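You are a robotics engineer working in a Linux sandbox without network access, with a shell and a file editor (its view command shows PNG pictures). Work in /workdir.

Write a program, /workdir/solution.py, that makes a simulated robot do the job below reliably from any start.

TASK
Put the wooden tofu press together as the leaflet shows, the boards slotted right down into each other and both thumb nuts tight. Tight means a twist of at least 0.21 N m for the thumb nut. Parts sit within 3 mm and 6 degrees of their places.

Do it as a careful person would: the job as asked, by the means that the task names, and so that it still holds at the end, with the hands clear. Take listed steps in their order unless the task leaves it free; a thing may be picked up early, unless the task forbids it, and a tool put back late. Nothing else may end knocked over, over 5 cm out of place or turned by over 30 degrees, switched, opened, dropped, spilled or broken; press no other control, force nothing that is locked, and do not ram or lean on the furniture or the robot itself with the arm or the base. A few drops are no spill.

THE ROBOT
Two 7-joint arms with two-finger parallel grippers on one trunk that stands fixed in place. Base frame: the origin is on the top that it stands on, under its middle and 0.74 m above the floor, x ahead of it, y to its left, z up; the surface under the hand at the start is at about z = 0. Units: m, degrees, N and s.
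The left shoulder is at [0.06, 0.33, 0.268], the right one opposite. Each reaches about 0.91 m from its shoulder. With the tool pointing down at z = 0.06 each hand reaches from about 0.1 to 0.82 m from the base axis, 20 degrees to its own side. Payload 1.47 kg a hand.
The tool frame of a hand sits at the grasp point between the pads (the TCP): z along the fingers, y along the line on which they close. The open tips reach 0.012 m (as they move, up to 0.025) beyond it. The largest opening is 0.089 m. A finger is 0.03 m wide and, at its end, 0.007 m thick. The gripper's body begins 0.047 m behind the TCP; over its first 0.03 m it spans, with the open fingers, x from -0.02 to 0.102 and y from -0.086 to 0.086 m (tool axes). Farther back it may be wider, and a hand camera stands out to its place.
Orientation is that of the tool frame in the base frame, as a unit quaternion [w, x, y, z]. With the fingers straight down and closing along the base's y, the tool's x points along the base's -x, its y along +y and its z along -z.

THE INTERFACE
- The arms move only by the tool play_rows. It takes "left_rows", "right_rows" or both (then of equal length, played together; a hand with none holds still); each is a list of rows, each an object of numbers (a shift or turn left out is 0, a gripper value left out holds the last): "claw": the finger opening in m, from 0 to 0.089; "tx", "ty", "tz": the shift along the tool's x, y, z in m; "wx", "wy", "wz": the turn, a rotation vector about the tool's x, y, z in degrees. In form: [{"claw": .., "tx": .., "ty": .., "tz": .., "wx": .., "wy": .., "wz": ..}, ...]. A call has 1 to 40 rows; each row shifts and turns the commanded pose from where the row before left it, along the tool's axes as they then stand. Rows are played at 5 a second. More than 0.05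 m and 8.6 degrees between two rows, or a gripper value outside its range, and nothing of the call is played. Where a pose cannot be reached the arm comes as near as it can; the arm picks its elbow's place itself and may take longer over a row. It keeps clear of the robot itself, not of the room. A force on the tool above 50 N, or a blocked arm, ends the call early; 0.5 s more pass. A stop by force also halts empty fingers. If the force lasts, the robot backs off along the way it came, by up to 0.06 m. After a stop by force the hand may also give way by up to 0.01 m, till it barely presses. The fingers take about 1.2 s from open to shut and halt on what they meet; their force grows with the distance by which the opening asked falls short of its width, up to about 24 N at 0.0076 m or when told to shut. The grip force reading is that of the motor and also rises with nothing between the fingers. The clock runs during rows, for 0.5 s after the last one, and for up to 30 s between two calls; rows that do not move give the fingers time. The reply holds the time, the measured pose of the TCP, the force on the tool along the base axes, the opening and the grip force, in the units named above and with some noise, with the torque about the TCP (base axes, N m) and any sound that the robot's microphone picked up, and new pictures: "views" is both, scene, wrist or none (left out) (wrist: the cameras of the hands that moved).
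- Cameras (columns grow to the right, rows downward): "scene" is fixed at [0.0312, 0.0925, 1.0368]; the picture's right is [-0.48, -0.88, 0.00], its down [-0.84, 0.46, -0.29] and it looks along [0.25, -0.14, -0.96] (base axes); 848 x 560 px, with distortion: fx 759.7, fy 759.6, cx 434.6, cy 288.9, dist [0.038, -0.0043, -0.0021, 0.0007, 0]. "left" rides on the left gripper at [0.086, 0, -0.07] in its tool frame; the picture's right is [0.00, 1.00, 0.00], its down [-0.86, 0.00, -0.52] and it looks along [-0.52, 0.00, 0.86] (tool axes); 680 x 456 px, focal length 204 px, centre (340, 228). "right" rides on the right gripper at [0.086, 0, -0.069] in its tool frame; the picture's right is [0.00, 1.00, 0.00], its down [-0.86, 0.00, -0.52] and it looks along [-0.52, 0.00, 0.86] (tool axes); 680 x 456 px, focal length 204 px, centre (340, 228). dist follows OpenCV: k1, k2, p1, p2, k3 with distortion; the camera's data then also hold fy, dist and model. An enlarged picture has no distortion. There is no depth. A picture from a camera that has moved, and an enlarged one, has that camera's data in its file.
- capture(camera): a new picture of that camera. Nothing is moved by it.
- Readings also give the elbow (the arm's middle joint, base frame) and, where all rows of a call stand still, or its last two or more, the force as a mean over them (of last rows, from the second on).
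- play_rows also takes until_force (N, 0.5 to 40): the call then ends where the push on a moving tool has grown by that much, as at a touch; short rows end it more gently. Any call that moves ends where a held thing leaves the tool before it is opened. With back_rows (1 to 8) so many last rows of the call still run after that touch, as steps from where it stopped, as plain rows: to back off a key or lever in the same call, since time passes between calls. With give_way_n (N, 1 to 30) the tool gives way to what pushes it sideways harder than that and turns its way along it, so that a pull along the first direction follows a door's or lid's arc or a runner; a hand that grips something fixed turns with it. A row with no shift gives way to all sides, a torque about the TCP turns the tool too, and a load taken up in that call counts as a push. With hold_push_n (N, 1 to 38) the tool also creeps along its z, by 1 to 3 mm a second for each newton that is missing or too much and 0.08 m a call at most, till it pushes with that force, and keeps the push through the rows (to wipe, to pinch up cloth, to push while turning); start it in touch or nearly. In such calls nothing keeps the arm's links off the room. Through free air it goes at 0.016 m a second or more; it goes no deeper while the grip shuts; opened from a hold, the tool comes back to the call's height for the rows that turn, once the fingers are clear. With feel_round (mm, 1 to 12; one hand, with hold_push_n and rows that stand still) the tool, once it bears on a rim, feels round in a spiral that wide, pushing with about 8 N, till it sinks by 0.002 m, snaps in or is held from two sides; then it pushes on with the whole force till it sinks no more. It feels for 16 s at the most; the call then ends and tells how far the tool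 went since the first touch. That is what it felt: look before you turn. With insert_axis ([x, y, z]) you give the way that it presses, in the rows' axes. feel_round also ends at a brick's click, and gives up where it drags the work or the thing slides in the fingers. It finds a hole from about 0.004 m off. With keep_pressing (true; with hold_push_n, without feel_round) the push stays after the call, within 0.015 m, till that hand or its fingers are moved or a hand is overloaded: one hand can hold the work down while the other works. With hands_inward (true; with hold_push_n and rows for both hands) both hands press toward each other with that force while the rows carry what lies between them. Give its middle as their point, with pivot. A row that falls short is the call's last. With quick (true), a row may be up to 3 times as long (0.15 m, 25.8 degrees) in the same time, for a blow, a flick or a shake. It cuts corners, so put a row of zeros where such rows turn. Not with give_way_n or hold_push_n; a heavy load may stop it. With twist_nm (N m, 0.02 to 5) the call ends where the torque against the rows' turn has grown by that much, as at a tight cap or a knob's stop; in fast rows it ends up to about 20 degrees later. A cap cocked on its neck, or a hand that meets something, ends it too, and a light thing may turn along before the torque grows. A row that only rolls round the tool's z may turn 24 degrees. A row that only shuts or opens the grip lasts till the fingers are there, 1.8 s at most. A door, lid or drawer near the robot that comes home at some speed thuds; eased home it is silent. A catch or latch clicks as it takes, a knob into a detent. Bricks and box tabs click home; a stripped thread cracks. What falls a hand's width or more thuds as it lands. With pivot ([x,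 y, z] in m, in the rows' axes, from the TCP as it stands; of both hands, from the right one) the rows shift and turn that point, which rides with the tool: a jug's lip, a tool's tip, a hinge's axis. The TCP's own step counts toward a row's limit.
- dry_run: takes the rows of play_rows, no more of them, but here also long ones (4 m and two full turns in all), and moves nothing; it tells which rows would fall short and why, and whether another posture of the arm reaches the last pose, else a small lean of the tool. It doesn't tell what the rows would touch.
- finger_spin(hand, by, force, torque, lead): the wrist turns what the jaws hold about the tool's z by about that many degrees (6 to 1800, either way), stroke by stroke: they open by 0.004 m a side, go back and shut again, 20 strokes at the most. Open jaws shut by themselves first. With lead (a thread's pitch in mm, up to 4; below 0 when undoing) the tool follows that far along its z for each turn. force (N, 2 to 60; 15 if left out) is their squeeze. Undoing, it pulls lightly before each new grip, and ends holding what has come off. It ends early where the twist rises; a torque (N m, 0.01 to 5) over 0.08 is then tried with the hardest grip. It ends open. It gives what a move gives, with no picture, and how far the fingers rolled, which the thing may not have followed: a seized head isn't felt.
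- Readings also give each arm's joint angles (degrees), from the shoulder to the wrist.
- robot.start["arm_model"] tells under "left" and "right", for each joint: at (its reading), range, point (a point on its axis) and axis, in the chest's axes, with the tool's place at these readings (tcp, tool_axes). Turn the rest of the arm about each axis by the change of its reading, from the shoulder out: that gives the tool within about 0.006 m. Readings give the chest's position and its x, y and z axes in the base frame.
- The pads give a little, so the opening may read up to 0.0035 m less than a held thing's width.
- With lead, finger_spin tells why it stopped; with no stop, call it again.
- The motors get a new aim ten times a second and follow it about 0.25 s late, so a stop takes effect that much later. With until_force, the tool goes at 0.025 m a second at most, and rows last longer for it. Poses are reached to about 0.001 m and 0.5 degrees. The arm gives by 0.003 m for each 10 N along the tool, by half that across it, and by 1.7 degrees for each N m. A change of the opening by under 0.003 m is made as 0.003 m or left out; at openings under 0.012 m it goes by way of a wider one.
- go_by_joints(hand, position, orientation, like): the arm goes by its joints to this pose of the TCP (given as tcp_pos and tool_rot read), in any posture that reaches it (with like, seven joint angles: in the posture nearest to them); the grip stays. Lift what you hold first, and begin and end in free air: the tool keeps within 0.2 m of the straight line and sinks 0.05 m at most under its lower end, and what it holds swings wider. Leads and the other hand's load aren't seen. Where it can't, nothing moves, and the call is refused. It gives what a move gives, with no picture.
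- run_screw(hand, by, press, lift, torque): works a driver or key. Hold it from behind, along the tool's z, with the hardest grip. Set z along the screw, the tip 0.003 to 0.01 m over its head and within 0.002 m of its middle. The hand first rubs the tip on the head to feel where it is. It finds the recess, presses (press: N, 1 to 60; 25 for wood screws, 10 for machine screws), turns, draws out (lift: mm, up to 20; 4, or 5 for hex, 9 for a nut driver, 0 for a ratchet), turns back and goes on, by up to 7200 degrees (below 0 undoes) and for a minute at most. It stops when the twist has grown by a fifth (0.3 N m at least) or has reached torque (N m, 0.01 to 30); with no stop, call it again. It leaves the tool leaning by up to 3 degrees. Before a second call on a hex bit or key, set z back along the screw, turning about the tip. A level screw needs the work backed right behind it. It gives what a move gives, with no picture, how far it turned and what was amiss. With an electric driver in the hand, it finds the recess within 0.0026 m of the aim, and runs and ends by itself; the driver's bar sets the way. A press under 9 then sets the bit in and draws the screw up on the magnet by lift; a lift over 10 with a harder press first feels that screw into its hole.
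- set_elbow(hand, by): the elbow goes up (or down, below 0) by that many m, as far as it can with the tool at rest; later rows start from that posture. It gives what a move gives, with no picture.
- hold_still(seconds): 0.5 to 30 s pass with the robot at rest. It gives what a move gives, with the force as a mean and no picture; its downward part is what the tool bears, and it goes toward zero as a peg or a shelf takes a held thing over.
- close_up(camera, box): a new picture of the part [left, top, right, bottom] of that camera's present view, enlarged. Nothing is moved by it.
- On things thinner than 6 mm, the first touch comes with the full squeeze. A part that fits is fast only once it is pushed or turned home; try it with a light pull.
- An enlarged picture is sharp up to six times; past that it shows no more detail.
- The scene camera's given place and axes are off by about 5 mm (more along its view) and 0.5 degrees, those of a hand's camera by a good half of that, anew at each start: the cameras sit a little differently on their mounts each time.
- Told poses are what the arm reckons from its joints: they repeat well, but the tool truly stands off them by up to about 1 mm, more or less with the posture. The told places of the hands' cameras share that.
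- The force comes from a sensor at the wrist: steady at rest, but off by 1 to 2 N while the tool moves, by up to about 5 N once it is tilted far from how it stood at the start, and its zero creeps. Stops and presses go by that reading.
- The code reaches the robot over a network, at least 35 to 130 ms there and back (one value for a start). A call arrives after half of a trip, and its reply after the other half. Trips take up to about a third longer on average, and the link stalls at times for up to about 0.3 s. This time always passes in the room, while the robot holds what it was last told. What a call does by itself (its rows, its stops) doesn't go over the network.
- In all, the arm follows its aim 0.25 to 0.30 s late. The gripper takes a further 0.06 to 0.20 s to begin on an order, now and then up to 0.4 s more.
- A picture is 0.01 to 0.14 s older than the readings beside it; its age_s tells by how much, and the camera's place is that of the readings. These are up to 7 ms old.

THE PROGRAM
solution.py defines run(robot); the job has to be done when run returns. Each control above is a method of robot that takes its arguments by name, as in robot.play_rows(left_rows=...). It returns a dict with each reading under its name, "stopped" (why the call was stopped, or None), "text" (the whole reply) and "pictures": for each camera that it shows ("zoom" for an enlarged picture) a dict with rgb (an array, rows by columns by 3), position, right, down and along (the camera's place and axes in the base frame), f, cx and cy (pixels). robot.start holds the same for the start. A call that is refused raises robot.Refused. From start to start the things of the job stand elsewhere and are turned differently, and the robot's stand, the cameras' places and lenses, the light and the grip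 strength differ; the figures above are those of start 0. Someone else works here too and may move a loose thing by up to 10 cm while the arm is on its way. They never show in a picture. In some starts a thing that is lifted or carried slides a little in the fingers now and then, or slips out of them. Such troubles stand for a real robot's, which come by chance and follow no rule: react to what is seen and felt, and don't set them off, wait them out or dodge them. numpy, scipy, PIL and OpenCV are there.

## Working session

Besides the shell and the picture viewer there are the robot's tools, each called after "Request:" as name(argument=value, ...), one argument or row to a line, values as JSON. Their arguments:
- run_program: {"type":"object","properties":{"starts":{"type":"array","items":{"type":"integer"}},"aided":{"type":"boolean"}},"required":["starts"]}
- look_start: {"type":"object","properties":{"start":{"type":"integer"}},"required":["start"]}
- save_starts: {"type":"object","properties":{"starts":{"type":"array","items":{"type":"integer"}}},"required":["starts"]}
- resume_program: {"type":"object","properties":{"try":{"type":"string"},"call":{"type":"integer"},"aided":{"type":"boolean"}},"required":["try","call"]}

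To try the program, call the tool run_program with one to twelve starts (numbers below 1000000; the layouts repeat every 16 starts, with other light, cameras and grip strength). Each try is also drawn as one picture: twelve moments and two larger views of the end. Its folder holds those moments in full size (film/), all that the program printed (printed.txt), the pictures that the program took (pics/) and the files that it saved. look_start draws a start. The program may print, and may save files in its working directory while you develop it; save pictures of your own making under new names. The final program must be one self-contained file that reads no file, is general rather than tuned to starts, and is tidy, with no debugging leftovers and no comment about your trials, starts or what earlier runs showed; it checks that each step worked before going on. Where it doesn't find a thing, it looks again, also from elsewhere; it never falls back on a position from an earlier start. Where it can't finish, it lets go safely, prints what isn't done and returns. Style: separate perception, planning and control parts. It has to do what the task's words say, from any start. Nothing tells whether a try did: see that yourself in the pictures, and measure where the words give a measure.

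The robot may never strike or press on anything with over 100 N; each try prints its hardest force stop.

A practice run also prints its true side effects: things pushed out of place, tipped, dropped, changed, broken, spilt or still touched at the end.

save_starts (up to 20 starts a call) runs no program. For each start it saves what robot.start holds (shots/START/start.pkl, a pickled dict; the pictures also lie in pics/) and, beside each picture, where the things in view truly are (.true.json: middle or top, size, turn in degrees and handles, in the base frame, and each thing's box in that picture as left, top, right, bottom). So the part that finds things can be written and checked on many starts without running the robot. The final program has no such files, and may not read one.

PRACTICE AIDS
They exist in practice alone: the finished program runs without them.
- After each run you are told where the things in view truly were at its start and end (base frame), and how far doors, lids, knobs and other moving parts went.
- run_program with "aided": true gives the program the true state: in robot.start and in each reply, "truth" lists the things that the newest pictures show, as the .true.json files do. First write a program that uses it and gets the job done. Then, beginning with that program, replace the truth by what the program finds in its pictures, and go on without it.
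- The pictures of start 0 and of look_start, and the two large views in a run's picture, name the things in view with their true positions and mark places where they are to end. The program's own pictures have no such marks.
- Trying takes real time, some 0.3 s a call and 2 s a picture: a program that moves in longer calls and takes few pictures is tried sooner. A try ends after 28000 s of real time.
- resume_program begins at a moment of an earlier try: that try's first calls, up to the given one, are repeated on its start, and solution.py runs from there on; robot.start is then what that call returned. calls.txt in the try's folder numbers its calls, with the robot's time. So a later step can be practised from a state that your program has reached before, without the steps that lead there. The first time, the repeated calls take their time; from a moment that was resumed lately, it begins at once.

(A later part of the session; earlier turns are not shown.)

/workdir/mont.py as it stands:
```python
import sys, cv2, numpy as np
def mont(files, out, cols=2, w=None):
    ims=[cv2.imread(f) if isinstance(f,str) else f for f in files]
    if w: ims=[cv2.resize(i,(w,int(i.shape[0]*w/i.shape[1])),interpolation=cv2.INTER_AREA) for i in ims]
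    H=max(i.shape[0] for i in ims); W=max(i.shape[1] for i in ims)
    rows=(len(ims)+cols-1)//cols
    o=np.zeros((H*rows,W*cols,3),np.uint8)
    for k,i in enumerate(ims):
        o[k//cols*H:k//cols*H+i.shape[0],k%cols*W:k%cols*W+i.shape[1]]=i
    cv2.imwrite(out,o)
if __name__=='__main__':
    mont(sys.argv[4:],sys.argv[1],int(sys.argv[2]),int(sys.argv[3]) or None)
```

View /workdir/pics/a.png

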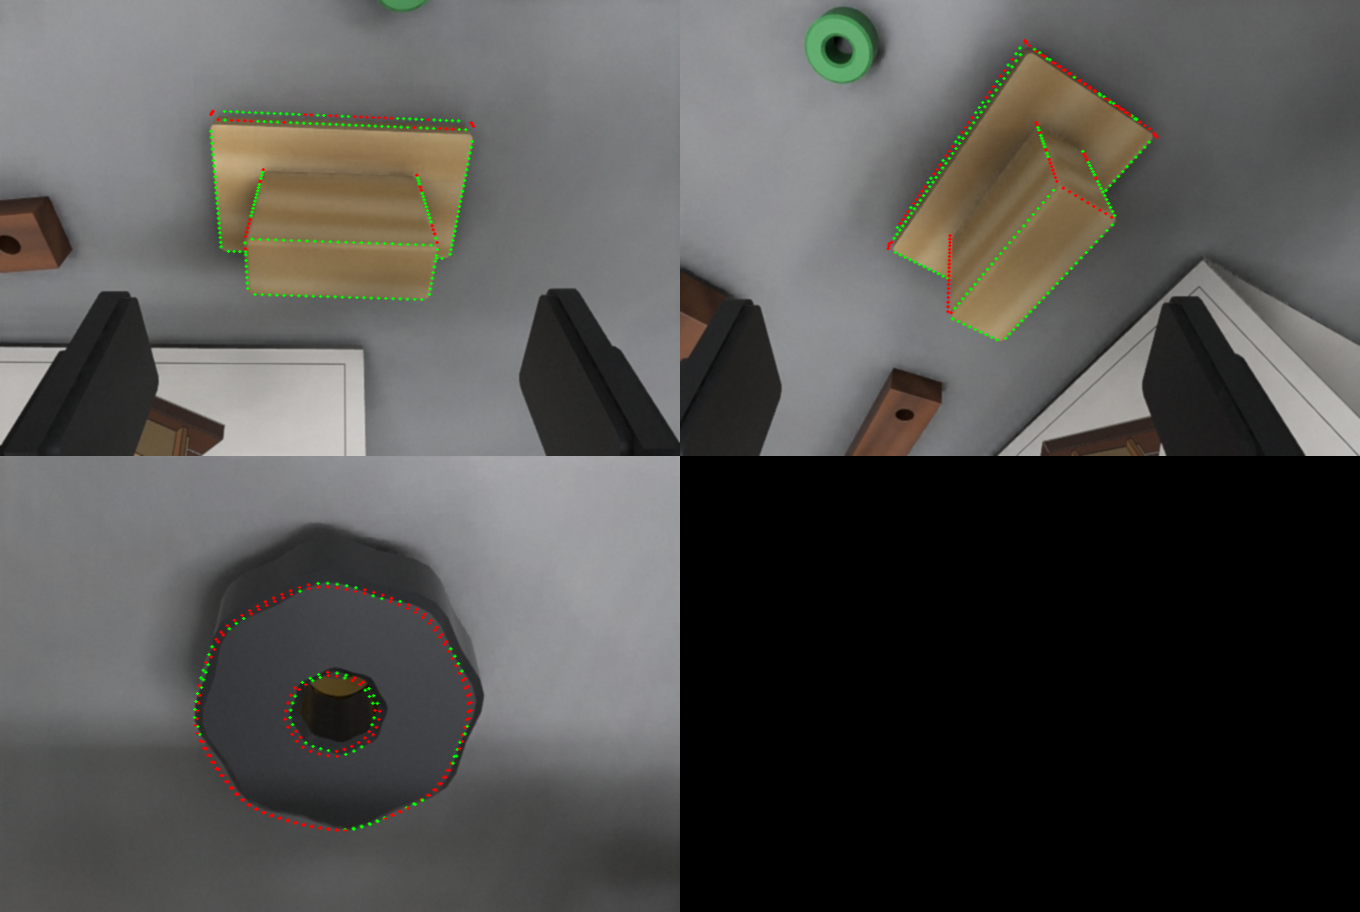

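```bash
cd /workdir; ls; ls src dev runs shots; wc -l src/* dev/*.py; cat src/00_head.py src/10_geometry.py src/20_shape.py
```

```text
dev
mont.py
pics
runs
shots
solution.py
src
start0
dev:
L.py
cal.pkl
k0.py
lib0.py
rect.py
t.py
t2.py

runs:
002_start2
003_start2
004_start0
005_start0
006_start0
006_start12
006_start14
006_start3
006_start5
006_start7

shots:
0
1
10
11
12
13
14
15
2
3
4
5
6
7
8
9

src:
00_head.py
10_geometry.py
20_shape.py
30_view.py
32_fit.py
   16 src/00_head.py
   70 src/10_geometry.py
   98 src/20_shape.py
   46 src/30_view.py
  112 src/32_fit.py
   49 dev/L.py
   57 dev/k0.py
   97 dev/lib0.py
   31 dev/rect.py
   35 dev/t.py
   65 dev/t2.py
  676 total
"""Put the wooden tofu press together as its leaflet shows.

The file has five parts: geometry, the shapes of the kit and of the robot,
perception, planning, and control; the job that uses them comes last.
Lengths are in metres and angles in radians unless a name says otherwise.
"""
import itertools
from dataclasses import dataclass, field

import cv2
import numpy as np
from scipy import ndimage
from scipy.spatial.transform import Rotation

MM = 0.001
DEG = np.pi / 180
# =============================================================================
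# Geometry: a pose is a 4 x 4 matrix
# =============================================================================


def pose(xyz=(0, 0, 0), turn=(0, 0, 0)):
    """The pose with that origin and that rotation vector or rotation matrix."""
    turn = np.asarray(turn, float)
    result = np.eye(4)
    result[:3, :3] = turn if turn.ndim == 2 else cv2.Rodrigues(turn)[0]
    result[:3, 3] = xyz
    return result


def flat(x, y, yaw, z=0.0):
    """An upright pose, turned by yaw about the vertical."""
    return pose((x, y, z), (0, 0, yaw))


def inverse(frame):
    back = frame[:3, :3].T
    return pose(-back @ frame[:3, 3], back)


def apply(frame, points):
    return np.asarray(points) @ frame[:3, :3].T + frame[:3, 3]


def shifted(frame, by):
    return pose(by) @ frame


def raised(frame, by):
    return shifted(frame, (0, 0, by))


def yaw_of(frame):
    return np.arctan2(frame[1, 0], frame[0, 0])


def turn_of(frame):
    return Rotation.from_matrix(frame[:3, :3]).as_rotvec()


def offset(start, end):
    """Shift and rotation vector from one pose to another, in the first one's axes."""
    step = inverse(start) @ end
    return np.r_[step[:3, 3], turn_of(step)]


def distance(a, b):
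    return np.linalg.norm(a[:3, 3] - b[:3, 3])


def unit(vectors):
    vectors = np.asarray(vectors, float)
    return vectors / np.maximum(np.linalg.norm(vectors, axis=-1, keepdims=True), 1e-12)


def wrapped(angle, period=2 * np.pi):
    return (angle + period / 2) % period - period / 2


def circle(count, phase=0.0):
    """Unit vectors spread evenly round the z axis."""
    angles = phase + np.arange(count) * 2 * np.pi / count
    return np.c_[np.cos(angles), np.sin(angles), np.zeros(count)]


X_AXIS, Y_AXIS, Z_AXIS = np.eye(3)
class Shape:
    """A rigid thing as convex solids, which hide and collide, and as edges, which are seen.

    An edge is kept as samples: a point on the axis of its rounding, its direction, the normals
    of the two faces that meet there, the rounding's radius, and a flag for a drum's flank.
    """

    FACETS = 12

    def __init__(self, spacing=2.5 * MM):
        self.spacing = spacing
        self.planes = np.zeros((0, self.FACETS + 2, 4))
        self.corners = []
        self.samples = np.zeros((0, 14))

    def solid(self, normals, corners):
        normals, corners = np.asarray(normals, float), np.asarray(corners, float)
        planes = np.c_[normals, (corners @ normals.T).max(0)]
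        self.planes = np.r_[self.planes, np.resize(planes, (1, self.FACETS + 2, 4))]
        self.corners.append(corners)

    def block(self, low, high, frame=np.eye(4)):
        corners = apply(frame, list(itertools.product(*zip(low, high))))
        self.solid(np.r_[frame[:3, :3].T, -frame[:3, :3].T], corners)

    def drum(self, x, y, radius, low, high):
        sides = circle(self.FACETS)
        rim = radius * circle(self.FACETS, np.pi / self.FACETS)
        self.solid(np.r_[sides, [Z_AXIS, -Z_AXIS]], np.r_[rim + (x, y, low), rim + (x, y, high)])

    def _add(self, points, tangents, first, second, rounding=0.0, flank=0.0):
        columns = [np.broadcast_to(part, points.shape) for part in (points, tangents, first, second)]
        extra = np.tile((rounding, flank), (len(points), 1))
        self.samples = np.r_[self.samples, np.hstack(columns + [extra])]

    def _along(self, start, end):
        start, end = np.asarray(start, float), np.asarray(end, float)
        count = max(2, round(np.linalg.norm(end - start) / self.spacing))
        return start + np.outer(np.arange(1, count + 1) / (count + 1), end - start), unit(end - start)

    def edge(self, start, end, first, second, rounding=0.0):
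        points, tangent = self._along(start, end)
        self._add(points - rounding * np.add(first, second), tangent, first, second, rounding)

    def flanks(self, x, y, radius, low, high):
        """The two outlines of an upright drum."""
        points, tangent = self._along((x, y, low), (x, y, high))
        for side in (-1, 1):
            self._add(points, tangent, X_AXIS, X_AXIS, radius, side)

    def ring(self, x, y, z, radius, count, facing=Z_AXIS):
        spokes = circle(count)
        self._add(radius * spokes + (x, y, z), np.cross(Z_AXIS, spokes), facing, facing)

    def prism_edges(self, outline, low, high, axes=(0, 1, 2), rounding=0.0, ends=(-1, 1), walls=True):
        """The edges of an outline (anticlockwise, along axes[:2]) drawn out along axes[2]."""
        basis = np.eye(3)[list(axes)]
        corners = np.asarray(outline, float) @ basis[:2]
        sides = unit(np.roll(outline, -1, 0) - np.asarray(outline))
        normals = sides[:, ::-1] * (1, -1) @ basis[:2]
        for i, corner in enumerate(corners):
            following = corners[(i + 1) % len(corners)]
            for end in ends:
                level = basis[2] * (high if end > 0 else low)
                self.edge(corner + level, following + level, normals[i], end * basis[2], rounding)
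            if walls:
                convex = sides[i - 1, 0] * sides[i, 1] > sides[i - 1, 1] * sides[i, 0]
                self.edge(corner + basis[2] * low, corner + basis[2] * high, normals[i - 1], normals[i],
                          rounding if convex else 0.0)

    def edges_from(self, eye):
        """Points and directions of the edges that face an eye, given in the shape's frame."""
        axis, tangent, first, second = (self.samples[:, i:i + 3] for i in (0, 3, 6, 9))
        rounding, flank = self.samples[:, 12:13], self.samples[:, 13:]
        sight = unit(eye - axis)
        shown = np.c_[(first * sight).sum(1), (second * sight).sum(1)] > 0.02
        crease = unit(first + second)
        across = unit(np.cross(tangent, sight))
        across *= np.where(flank != 0, flank, np.sign((across * crease).sum(1, keepdims=True)))
        outward = np.where(shown.all(1, keepdims=True) & (flank == 0), crease, across)
        keep = shown.any(1) | (flank[:, 0] != 0)
        return (axis + rounding * outward)[keep], tangent[keep]

    def hides(self, eye, points, grow):
        """Which points lie behind the solids, grown by that much, as seen from the eye."""
        if not len(self.planes):
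            return np.zeros(len(points), bool)
        normals, reach = self.planes[..., :3], self.planes[..., 3] + grow
        rate = np.einsum("kpi,ni->nkp", normals, points - eye)
        rate = np.where(np.abs(rate) < 1e-12, 1e-12, rate)
        meets = (reach - normals @ eye) / rate
        enters = np.where(rate < 0, meets, 0.0).max(2)
        leaves = np.where(rate > 0, meets, 1.0).min(2)
        return (enters < leaves).any(1)


def rectangle(length, width, x=0.0, y=0.0):
    return np.array([(-1, -1), (1, -1), (1, 1), (-1, 1)]) * (length / 2, width / 2) + (x, y)
```

```bash
cd /workdir; cat src/30_view.py src/32_fit.py; cat dev/L.py; cat dev/t2.py
```

```text
# =============================================================================
# Perception
# =============================================================================


class View:
    """A picture and the place of its camera (x right, y down, z along the view)."""

    def __init__(self, picture, correction=np.eye(4)):
        axes = np.array([picture["right"], picture["down"], picture["along"]]).T
        self.told = pose(picture["position"], Rotation.from_matrix(axes).as_matrix())
        self.frame = self.told @ correction
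        self.focal = float(picture["f"])
        self.centre = np.array([picture["cx"], picture["cy"]]) - 0.5
        self.rgb = cv2.GaussianBlur(np.asarray(picture["rgb"], np.float32), (0, 0), 0.7)
        self.size = np.array(self.rgb.shape[1::-1])

    @property
    def eye(self):
        return self.frame[:3, 3]

    def project(self, points):
        local = apply(inverse(self.frame), points)
        return self.centre + self.focal * local[..., :2] / np.maximum(local[..., 2:], 1e-6)

    def on_level(self, pixels, height=0.0):
        """Where the lines of sight through these pixels meet a level plane."""
        rays = (np.asarray(pixels, float) - self.centre) / self.focal @ self.frame[:3, :2].T + self.frame[:3, 2]
        return self.eye + rays * (height - self.eye[2]) / np.minimum(rays[..., 2:], -1e-6)

    def shows(self, pixels, border=3):
        return ((pixels >= border) & (pixels < self.size - border)).all(-1)

    @staticmethod
    def sample(image, pixels):
        pixels = np.asarray(pixels, np.float32)
        return cv2.remap(image, pixels[..., 0], pixels[..., 1], cv2.INTER_LINEAR, borderMode=cv2.BORDER_REPLICATE)

    def contrast_across(self, pixels, normals, reach):
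        """Colour steps, relative to the brightness, at whole pixels along each normal."""
        steps = np.arange(-reach - 1, reach + 2)
        lines = pixels[:, None] + steps[:, None] * normals[:, None]
        aside = normals[:, None, ::-1] * (1, -1)
        colours = sum(self.sample(self.rgb, lines + k * aside) for k in (-1.5, 0, 1.5)) / 3
        rise = np.linalg.norm(colours[:, 2:] - colours[:, :-2], axis=2)
        return rise, rise / (colours[:, 1:-1].mean(2) + 40)
@dataclass
class Fit:
    """A fitted pose, the share of its edges that the pictures bear out, and its uncertainty."""
    pose: np.ndarray
    support: float = 0.0
    count: int = 0
    spread: np.ndarray = field(default_factory=lambda: np.full(6, np.inf))


EDGE_CONTRAST = 0.045    # the least colour step that counts as an edge
EDGE_NOISE = 2.0         # pixels; generous, since the errors along one edge go together


def seen_edges(view, shape, place, blockers=()):
    """The shape's edge samples that the view should show: points, pixels and normals in the picture."""
    eye = apply(inverse(place), view.eye)
    points, tangents = shape.edges_from(eye)
    keep = ~shape.hides(eye, points, -0.7 * MM)
    points, tangents = apply(place, points[keep]), tangents[keep] @ place[:3, :3].T
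    pixels = view.project(points)
    course = view.project(points + 0.1 * MM * tangents) - pixels
    keep = view.shows(pixels) & (np.linalg.norm(unit(points - view.eye) - tangents, axis=1) > 0.05)
    for other, other_place in blockers:
        back = inverse(other_place)
        keep[keep] = ~other.hides(apply(back, view.eye), apply(back, points[keep]), 1.2 * MM)
    return points[keep], pixels[keep], unit(course[keep])[:, ::-1] * (1, -1)


def edge_slopes(view, points, normals, pivot):
    """How far each edge point moves along its normal, in pixels, as the shape moves about the pivot."""
    local = apply(inverse(view.frame), points)
    depth = local[:, 2:]
    slope = np.c_[normals, -(normals * local[:, :2]).sum(1, keepdims=True) / depth] * view.focal / depth
    slope = slope @ view.frame[:3, :3].T @ pivot[:3, :3]
    return np.c_[slope, np.cross(apply(inverse(pivot), points), slope)]


def nearest_edges(view, pixels, normals, width):
    """For each sample, the way along its normal to the likeliest edge and that edge's contrast."""
    reach = int(np.ceil(2.5 * width)) + 1
    rise, contrast = view.contrast_across(pixels, normals, reach)
    steps = np.arange(-reach + 1, reach)
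    peak = (rise[:, 1:-1] >= rise[:, :-2]) & (rise[:, 1:-1] > rise[:, 2:])
    appeal = peak * np.sqrt(contrast[:, 1:-1]) * np.exp(-0.5 * (steps / width) ** 2)
    best, rows = appeal.argmax(1) + 1, np.arange(len(pixels))
    before, at, after = rise[rows, best - 1], rise[rows, best], rise[rows, best + 1]
    fine = 0.5 * (before - after) / np.minimum(before - 2 * at + after, -1e-6)
    return best - reach + np.clip(fine, -0.5, 0.5), contrast[rows, best] * (appeal.max(1) > 0)


def search_edges(views, shape, guess, sigma, pivot, blockers):
    """The move about the pivot, within the given spreads, that lays the most edges on contrast."""
    reach, slopes, profiles = 60, [], []
    for view in views:
        points, pixels, normals = seen_edges(view, shape, guess, blockers)
        if len(points):
            pick = slice(None, None, 1 + len(points) // 300)
            slopes.append(edge_slopes(view, points[pick], normals[pick], pivot))
            contrast = view.contrast_across(pixels[pick], normals[pick], reach)[1]
            profiles.append(np.tanh(contrast / (4 * EDGE_CONTRAST)))
    if not slopes:
        return np.zeros(6)
    slopes, profiles = np.vstack(slopes) * sigma, np.vstack(profiles)
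    profiles -= ndimage.uniform_filter1d(profiles, 15, axis=1, mode="nearest")
    scatter = np.sqrt((slopes ** 2).sum(1).mean())
    random, rows = np.random.default_rng(0), np.arange(len(slopes))
    moves = np.zeros((1, 6))
    for shrink, count in ((1.3, 4000), (0.4, 2000), (0.15, 1500), (0.05, 1000)):
        tries = moves[np.arange(count) % len(moves)] + shrink * random.standard_normal((count, 6))
        tries = np.r_[moves, tries * (sigma > 0)]
        smooth = ndimage.gaussian_filter1d(profiles, np.clip(0.2 * shrink * scatter, 0.7, 3.0), axis=1)
        ways = np.clip(np.rint(tries @ slopes.T).astype(int), -reach, reach) + reach
        merit = smooth[rows, ways].mean(1) - 0.002 * (tries ** 2).sum(1)
        moves = tries[np.argsort(-merit)[:count // 100]]
    return moves[0] * sigma


def fit_edges(views, shape, guess, sigma, pivot=None, blockers=(), search=True):
    """Refine a shape's pose on the edges of the views.

    sigma holds the guess's uncertainty as shifts along and turns about the pivot's axes; a zero
    keeps that freedom fixed. Blockers are (shape, pose) pairs that may stand in the way.
    """
    sigma = np.asarray(sigma, float)
    pivot = guess if pivot is None else pivot
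    hold = inverse(pivot) @ guess
    move = search_edges(views, shape, guess, sigma, pivot, blockers) if search else np.zeros(6)
    fit = Fit(guess)
    for width in (4.0, 3.0, 2.0, 2.0, 1.5, 1.5, 1.5):
        moved = pivot @ pose(move[:3], move[3:])
        slopes, ways, contrast = [], [], []
        for view in views:
            points, pixels, normals = seen_edges(view, shape, moved @ hold, blockers)
            if len(points):
                slopes.append(edge_slopes(view, points, normals, moved))
                way, strength = nearest_edges(view, pixels, normals, width)
                ways.append(way)
                contrast.append(strength)
        if sum(map(len, ways)) < 12:
            return Fit(guess)
        slopes, ways, contrast = np.vstack(slopes) * sigma, np.concatenate(ways), np.concatenate(contrast)
        trust = np.clip(contrast / EDGE_CONTRAST - 0.5, 0, 2) / 2 / EDGE_NOISE ** 2
        scaled, step = move / np.maximum(sigma, 1e-12), np.zeros(6)
        for _ in range(4):
            weights = trust / (1 + ((ways - slopes @ step) / (0.45 * width)) ** 2) ** 2
            normal = slopes.T @ (weights[:, None] * slopes) + np.eye(6)
            step = np.linalg.solve(normal, slopes.T @ (weights * ways) - scaled)
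        move = move + step * sigma
        borne = (np.abs(ways - slopes @ step) < 1.3) & (contrast > EDGE_CONTRAST)
        fit = Fit(pivot @ pose(move[:3], move[3:]) @ hold, borne.mean(), int(borne.sum()),
                  np.sqrt(np.diag(np.linalg.inv(normal))) * sigma)
    return fit
import glob,sys,pickle,json,os,time
sys.path.insert(0,'/workdir')
from mont import mont
for _f in sorted(glob.glob('/workdir/src/*.py')): exec(compile(open(_f).read(),_f,'exec'))
np.set_printoptions(precision=3,suppress=True,linewidth=200)
def draw(view,items,blockers=(),scale=1):
    im=cv2.resize(np.clip(view.rgb[...,::-1],0,255).astype(np.uint8),None,fx=scale,fy=scale,interpolation=cv2.INTER_CUBIC)
    for shape,place,*b in items:
        pts,pix,nrm=seen_edges(view,shape,place,b[0] if b else blockers)
        if not len(pts): continue
        way,c=nearest_edges(view,pix,nrm,1.5)
        for p,w,k in zip(pix,way,c):
            col=(0,255,0) if abs(w)<1.3 and k>EDGE_CONTRAST else (0,0,255)
            cv2.circle(im,tuple(np.round(((p+.5)*scale-.5)*16).astype(int)),int(16*1.0),col,-1,cv2.LINE_AA,4)
    return im
def mmdeg(v): return np.r_[v[:3]/MM,v[3:]/DEG]
def truth(i):
    d={}
    for c in ['scene','left','right']:
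        for t in json.load(open(f'/workdir/shots/{i%16}/pics/000_{c}.true.json'))['things']: d[(t['name'],tuple(t['centre']))]=t
    return list(d.values())
def tpose(t): return flat(t['centre'][0],t['centre'][1],t['yaw']*DEG,t['foot_top_z'][0])
def shape_fit(make,p0,obs,sig,iters=6,width=(4,3,2,1.5,1.5,1.5)):
    """dev: fit shape parameters together with a free pose per (view,pose)."""
    p=np.array(p0,float); poses=[o[1].copy() for o in obs]; n=len(p)
    for w in width:
        sh=make(p); H=np.eye(n)/(3*MM)**2; g=-(p-p0)/(3*MM)**2; keep=[]
        shs=[make(p+1e-6*e) for e in np.eye(n)]
        for k,o in enumerate(obs):
            v=o[0]; T=poses[k]; bl=o[2] if len(o)>2 else ()
            pts,pix,nrm=seen_edges(v,sh,T,bl)
            if len(pts)<10: keep.append(None); continue
            eye=apply(inverse(T),v.eye); allp=apply(T,sh.edges_from(eye)[0])
            from scipy.spatial import cKDTree
            idx=cKDTree(allp).query(pts)[1]
            Js=[]
            for s2 in shs:
                q=s2.edges_from(eye)[0]
                q=apply(T,q); q=q[idx] if len(q)==len(allp) else q[cKDTree(q).query(pts)[1]]
                Js.append(np.clip(((v.project(q)-pix)*nrm).sum(1)/1e-6,-3e4,3e4))
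            Js=np.array(Js).T; Jp=edge_slopes(v,pts,nrm,T)
            way,c=nearest_edges(v,pix,nrm,w); W=np.clip(c/EDGE_CONTRAST-.5,0,2)/2/(1+(way/(.6*w))**2)**2
            d0=offset(o[1],T); Pm=np.diag(1/np.array(sig)**2)
            A=Jp.T@(W[:,None]*Jp)+Pm; B=Jp.T@(W[:,None]*Js); b=Jp.T@(W*way)-Pm@d0; Ai=np.linalg.inv(A)
            H+=Js.T@(W[:,None]*Js)-B.T@Ai@B; g+=Js.T@(W*way)-B.T@Ai@b; keep.append((Ai,B,b))
        dp=np.linalg.solve(H,g); p+=dp
        for k,kk in enumerate(keep):
            if kk: d=kk[0]@(kk[2]-kk[1]@dp); poses[k]=poses[k]@pose(d[:3],d[3:])
    return p,np.sqrt(np.diag(np.linalg.inv(H))),poses
exec(open('/workdir/dev/L.py').read())
cal=pickle.load(open('dev/cal.pkl','rb'))
S4={s['name']:s for s in pickle.load(open('runs/004_start0/shots.pkl','rb'))}
S5={s['name']:s for s in pickle.load(open('runs/005_start0/shots.pkl','rb'))}
def V(s): c=cal[0,s['hand']]; return View(s,pose(c[:3],c[3:]))
tr=truth(0); P=lambda n:[tpose(t) for t in tr if n in t['name']]
def board(L,H,sx,sw,sd,rd,up):
    s=Shape(); a,b=sx-sw/2,sx+sw/2; h=L/2
    o=np.array([(-h,0),(h,0),(h,H),(b,H),(b,H-sd),(a,H-sd),(a,H),(-a,H),(-a,H-sd),(-b,H-sd),(-b,H),(-h,H)])
    if not up: o=(o*(1,-1)+(0,H))[::-1]
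    s.prism_edges(o,-.004,.004,(0,2,1),rd)
    lo,hi=((0,H-sd) if up else (sd,H))
    s.block((-h,-.004,lo),(h,.004,hi))
    for x0,x1 in((-h,-b),(-a,a),(b,h)): s.block((x0,-.004,0),(x1,.004,H))
    return s
def rack(L):
    s=Shape(); s.block((-L/2-.011,-.04,0),(L/2+.011,.04,.01)); s.prism_edges(rectangle(L+.022,.08),0,.01,rounding=1.5*MM)
    for k in(-1,1): s.block((-L/2-.005,k*.021-.009,.01),(L/2+.005,k*.021+.009,.02))
    return s
ims=[]
def go(name,mk,p,obs,show,sig=[1.5*MM]*2+[.5*MM,.3*DEG,.3*DEG,1*DEG]):
    p=np.array(p)*MM
    obs=[(o[0],fit_edges([o[0]],mk(p),o[1],sig,blockers=o[2]).pose,o[2]) for o in obs]
    for w in[(8,6,4,3,2),(3,2,1.5,1.5)]:
        p,sd,poses=shape_fit(mk,p,obs,sig,width=w)
    print(name,p/MM,sd/MM)
    for k in show: ims.append(draw(obs[k][0],[(mk(p),poses[k])],obs[k][2]))
for name,L,H,sx,up,shots in(('long side',.144,.06,54,1,[S5['long0'],S4['long0'],S5['long1']]),('short end',.104,.05,34,0,[S5['short1'],S5['short0']])):
    Ts=P(name); R=pose((Ts[0][:3,3]+Ts[1][:3,3])/2*(1,1,0),Ts[0][:3,:3]); b0=board(L,H,sx*MM,.0095,.025,0,up)
    obs=[(V(s),Ts[k],[(rack(L),R),(b0,Ts[1-k])]) for s in shots for k in(0,1)]
    go(name,lambda p:board(L,H,*p,up),[sx,9.5,25,.5],obs,[0])
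def plunger(p):
    t,hl,hw,r1,r2=p; s=Shape()
    s.block((-.0485,-.0285,0),(.0485,.0285,t)); s.prism_edges(rectangle(.097,.057),0,t,rounding=r1)
    s.block((-hl/2,-hw/2,t),(hl/2,hw/2,.058)); s.prism_edges(rectangle(hl,hw),t,.058,rounding=r2,ends=(1,))
    return s
go('plunger',plunger,[10,58,20,1,1.5],[(V(S4[n]),P('plunger')[0],[]) for n in('plunger0','plunger1')],[1])
def plate(p):
    hr,dr,dx,y1,y2,rd=p; s=Shape()
    s.block((-.0485,-.0285,0),(.0485,.0285,.012)); s.prism_edges(rectangle(.097,.057),0,.012,rounding=rd)
    for k in(-1,1):
        s.ring(k*.03,0,.012,hr,16)
        for i in range(-4,5):
            for y in(y1,y2): s.ring(i*dx,k*y,.012,dr,4)
    return s
go('plate',plate,[4.6,1.4,10,11,20,.3],[(V(S4['plate']),P('plate')[0],[])],[])
def bar(p):
    hr,hx,rd=p; s=Shape()
    s.block((-.104,-.014,0),(.104,.014,.014)); s.prism_edges(rectangle(.208,.028),0,.014,rounding=rd)
    for k in(-1,1): s.ring(k*hx,0,.014,hr,16)
    return s
go('bar',bar,[4.8,88,.3],[(V(S4[n]),P('bar')[0],[]) for n in('bar','b2z','b1z')],[])
def buf(p):
    ro,co,ri,ci,c2=p; s=Shape(1.5*MM)
    s.drum(0,0,.0105,0,.016); s.flanks(0,0,ro,.001,.015); s.ring(0,0,.016,ro-co,40); s.ring(0,0,.016,ri+ci,24); 
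    s.planes=s.planes[:0]; s.ring(0,0,.016-c2,ri,24)
    return s
go('buffer',buf,[11,1,4.6,1,1],[(V(S4[n]),[T for T in P('buffer') if T[0,3]>.3][0],[]) for n in('buffer','plunger1')],[0],[1.5*MM]*2+[.3*MM,.1*DEG,.1*DEG,1e-4])
v=V(S5['nut']); T=[T for T in P('nut') if T[0,3]>.2][0]
a=np.arange(-.02,.02,.00005); Pw=apply(T,np.stack(np.broadcast_arrays(a[None,:],-a[:,None],.018),-1))
im=v.sample(v.rgb,v.project(Pw))[...,::-1]; im=(255*(im/255)**.6).astype(np.uint8)
for r in(4,5,6,14,15,16): cv2.circle(im,(400,400),r*20,(0,255,255),1)
ims.append(cv2.resize(im,(456,456),interpolation=cv2.INTER_AREA))
v.rgb=255*(v.rgb/255)**.5; ims.append(draw(v,[]))
mont(ims,'pics/a.png',2)
```

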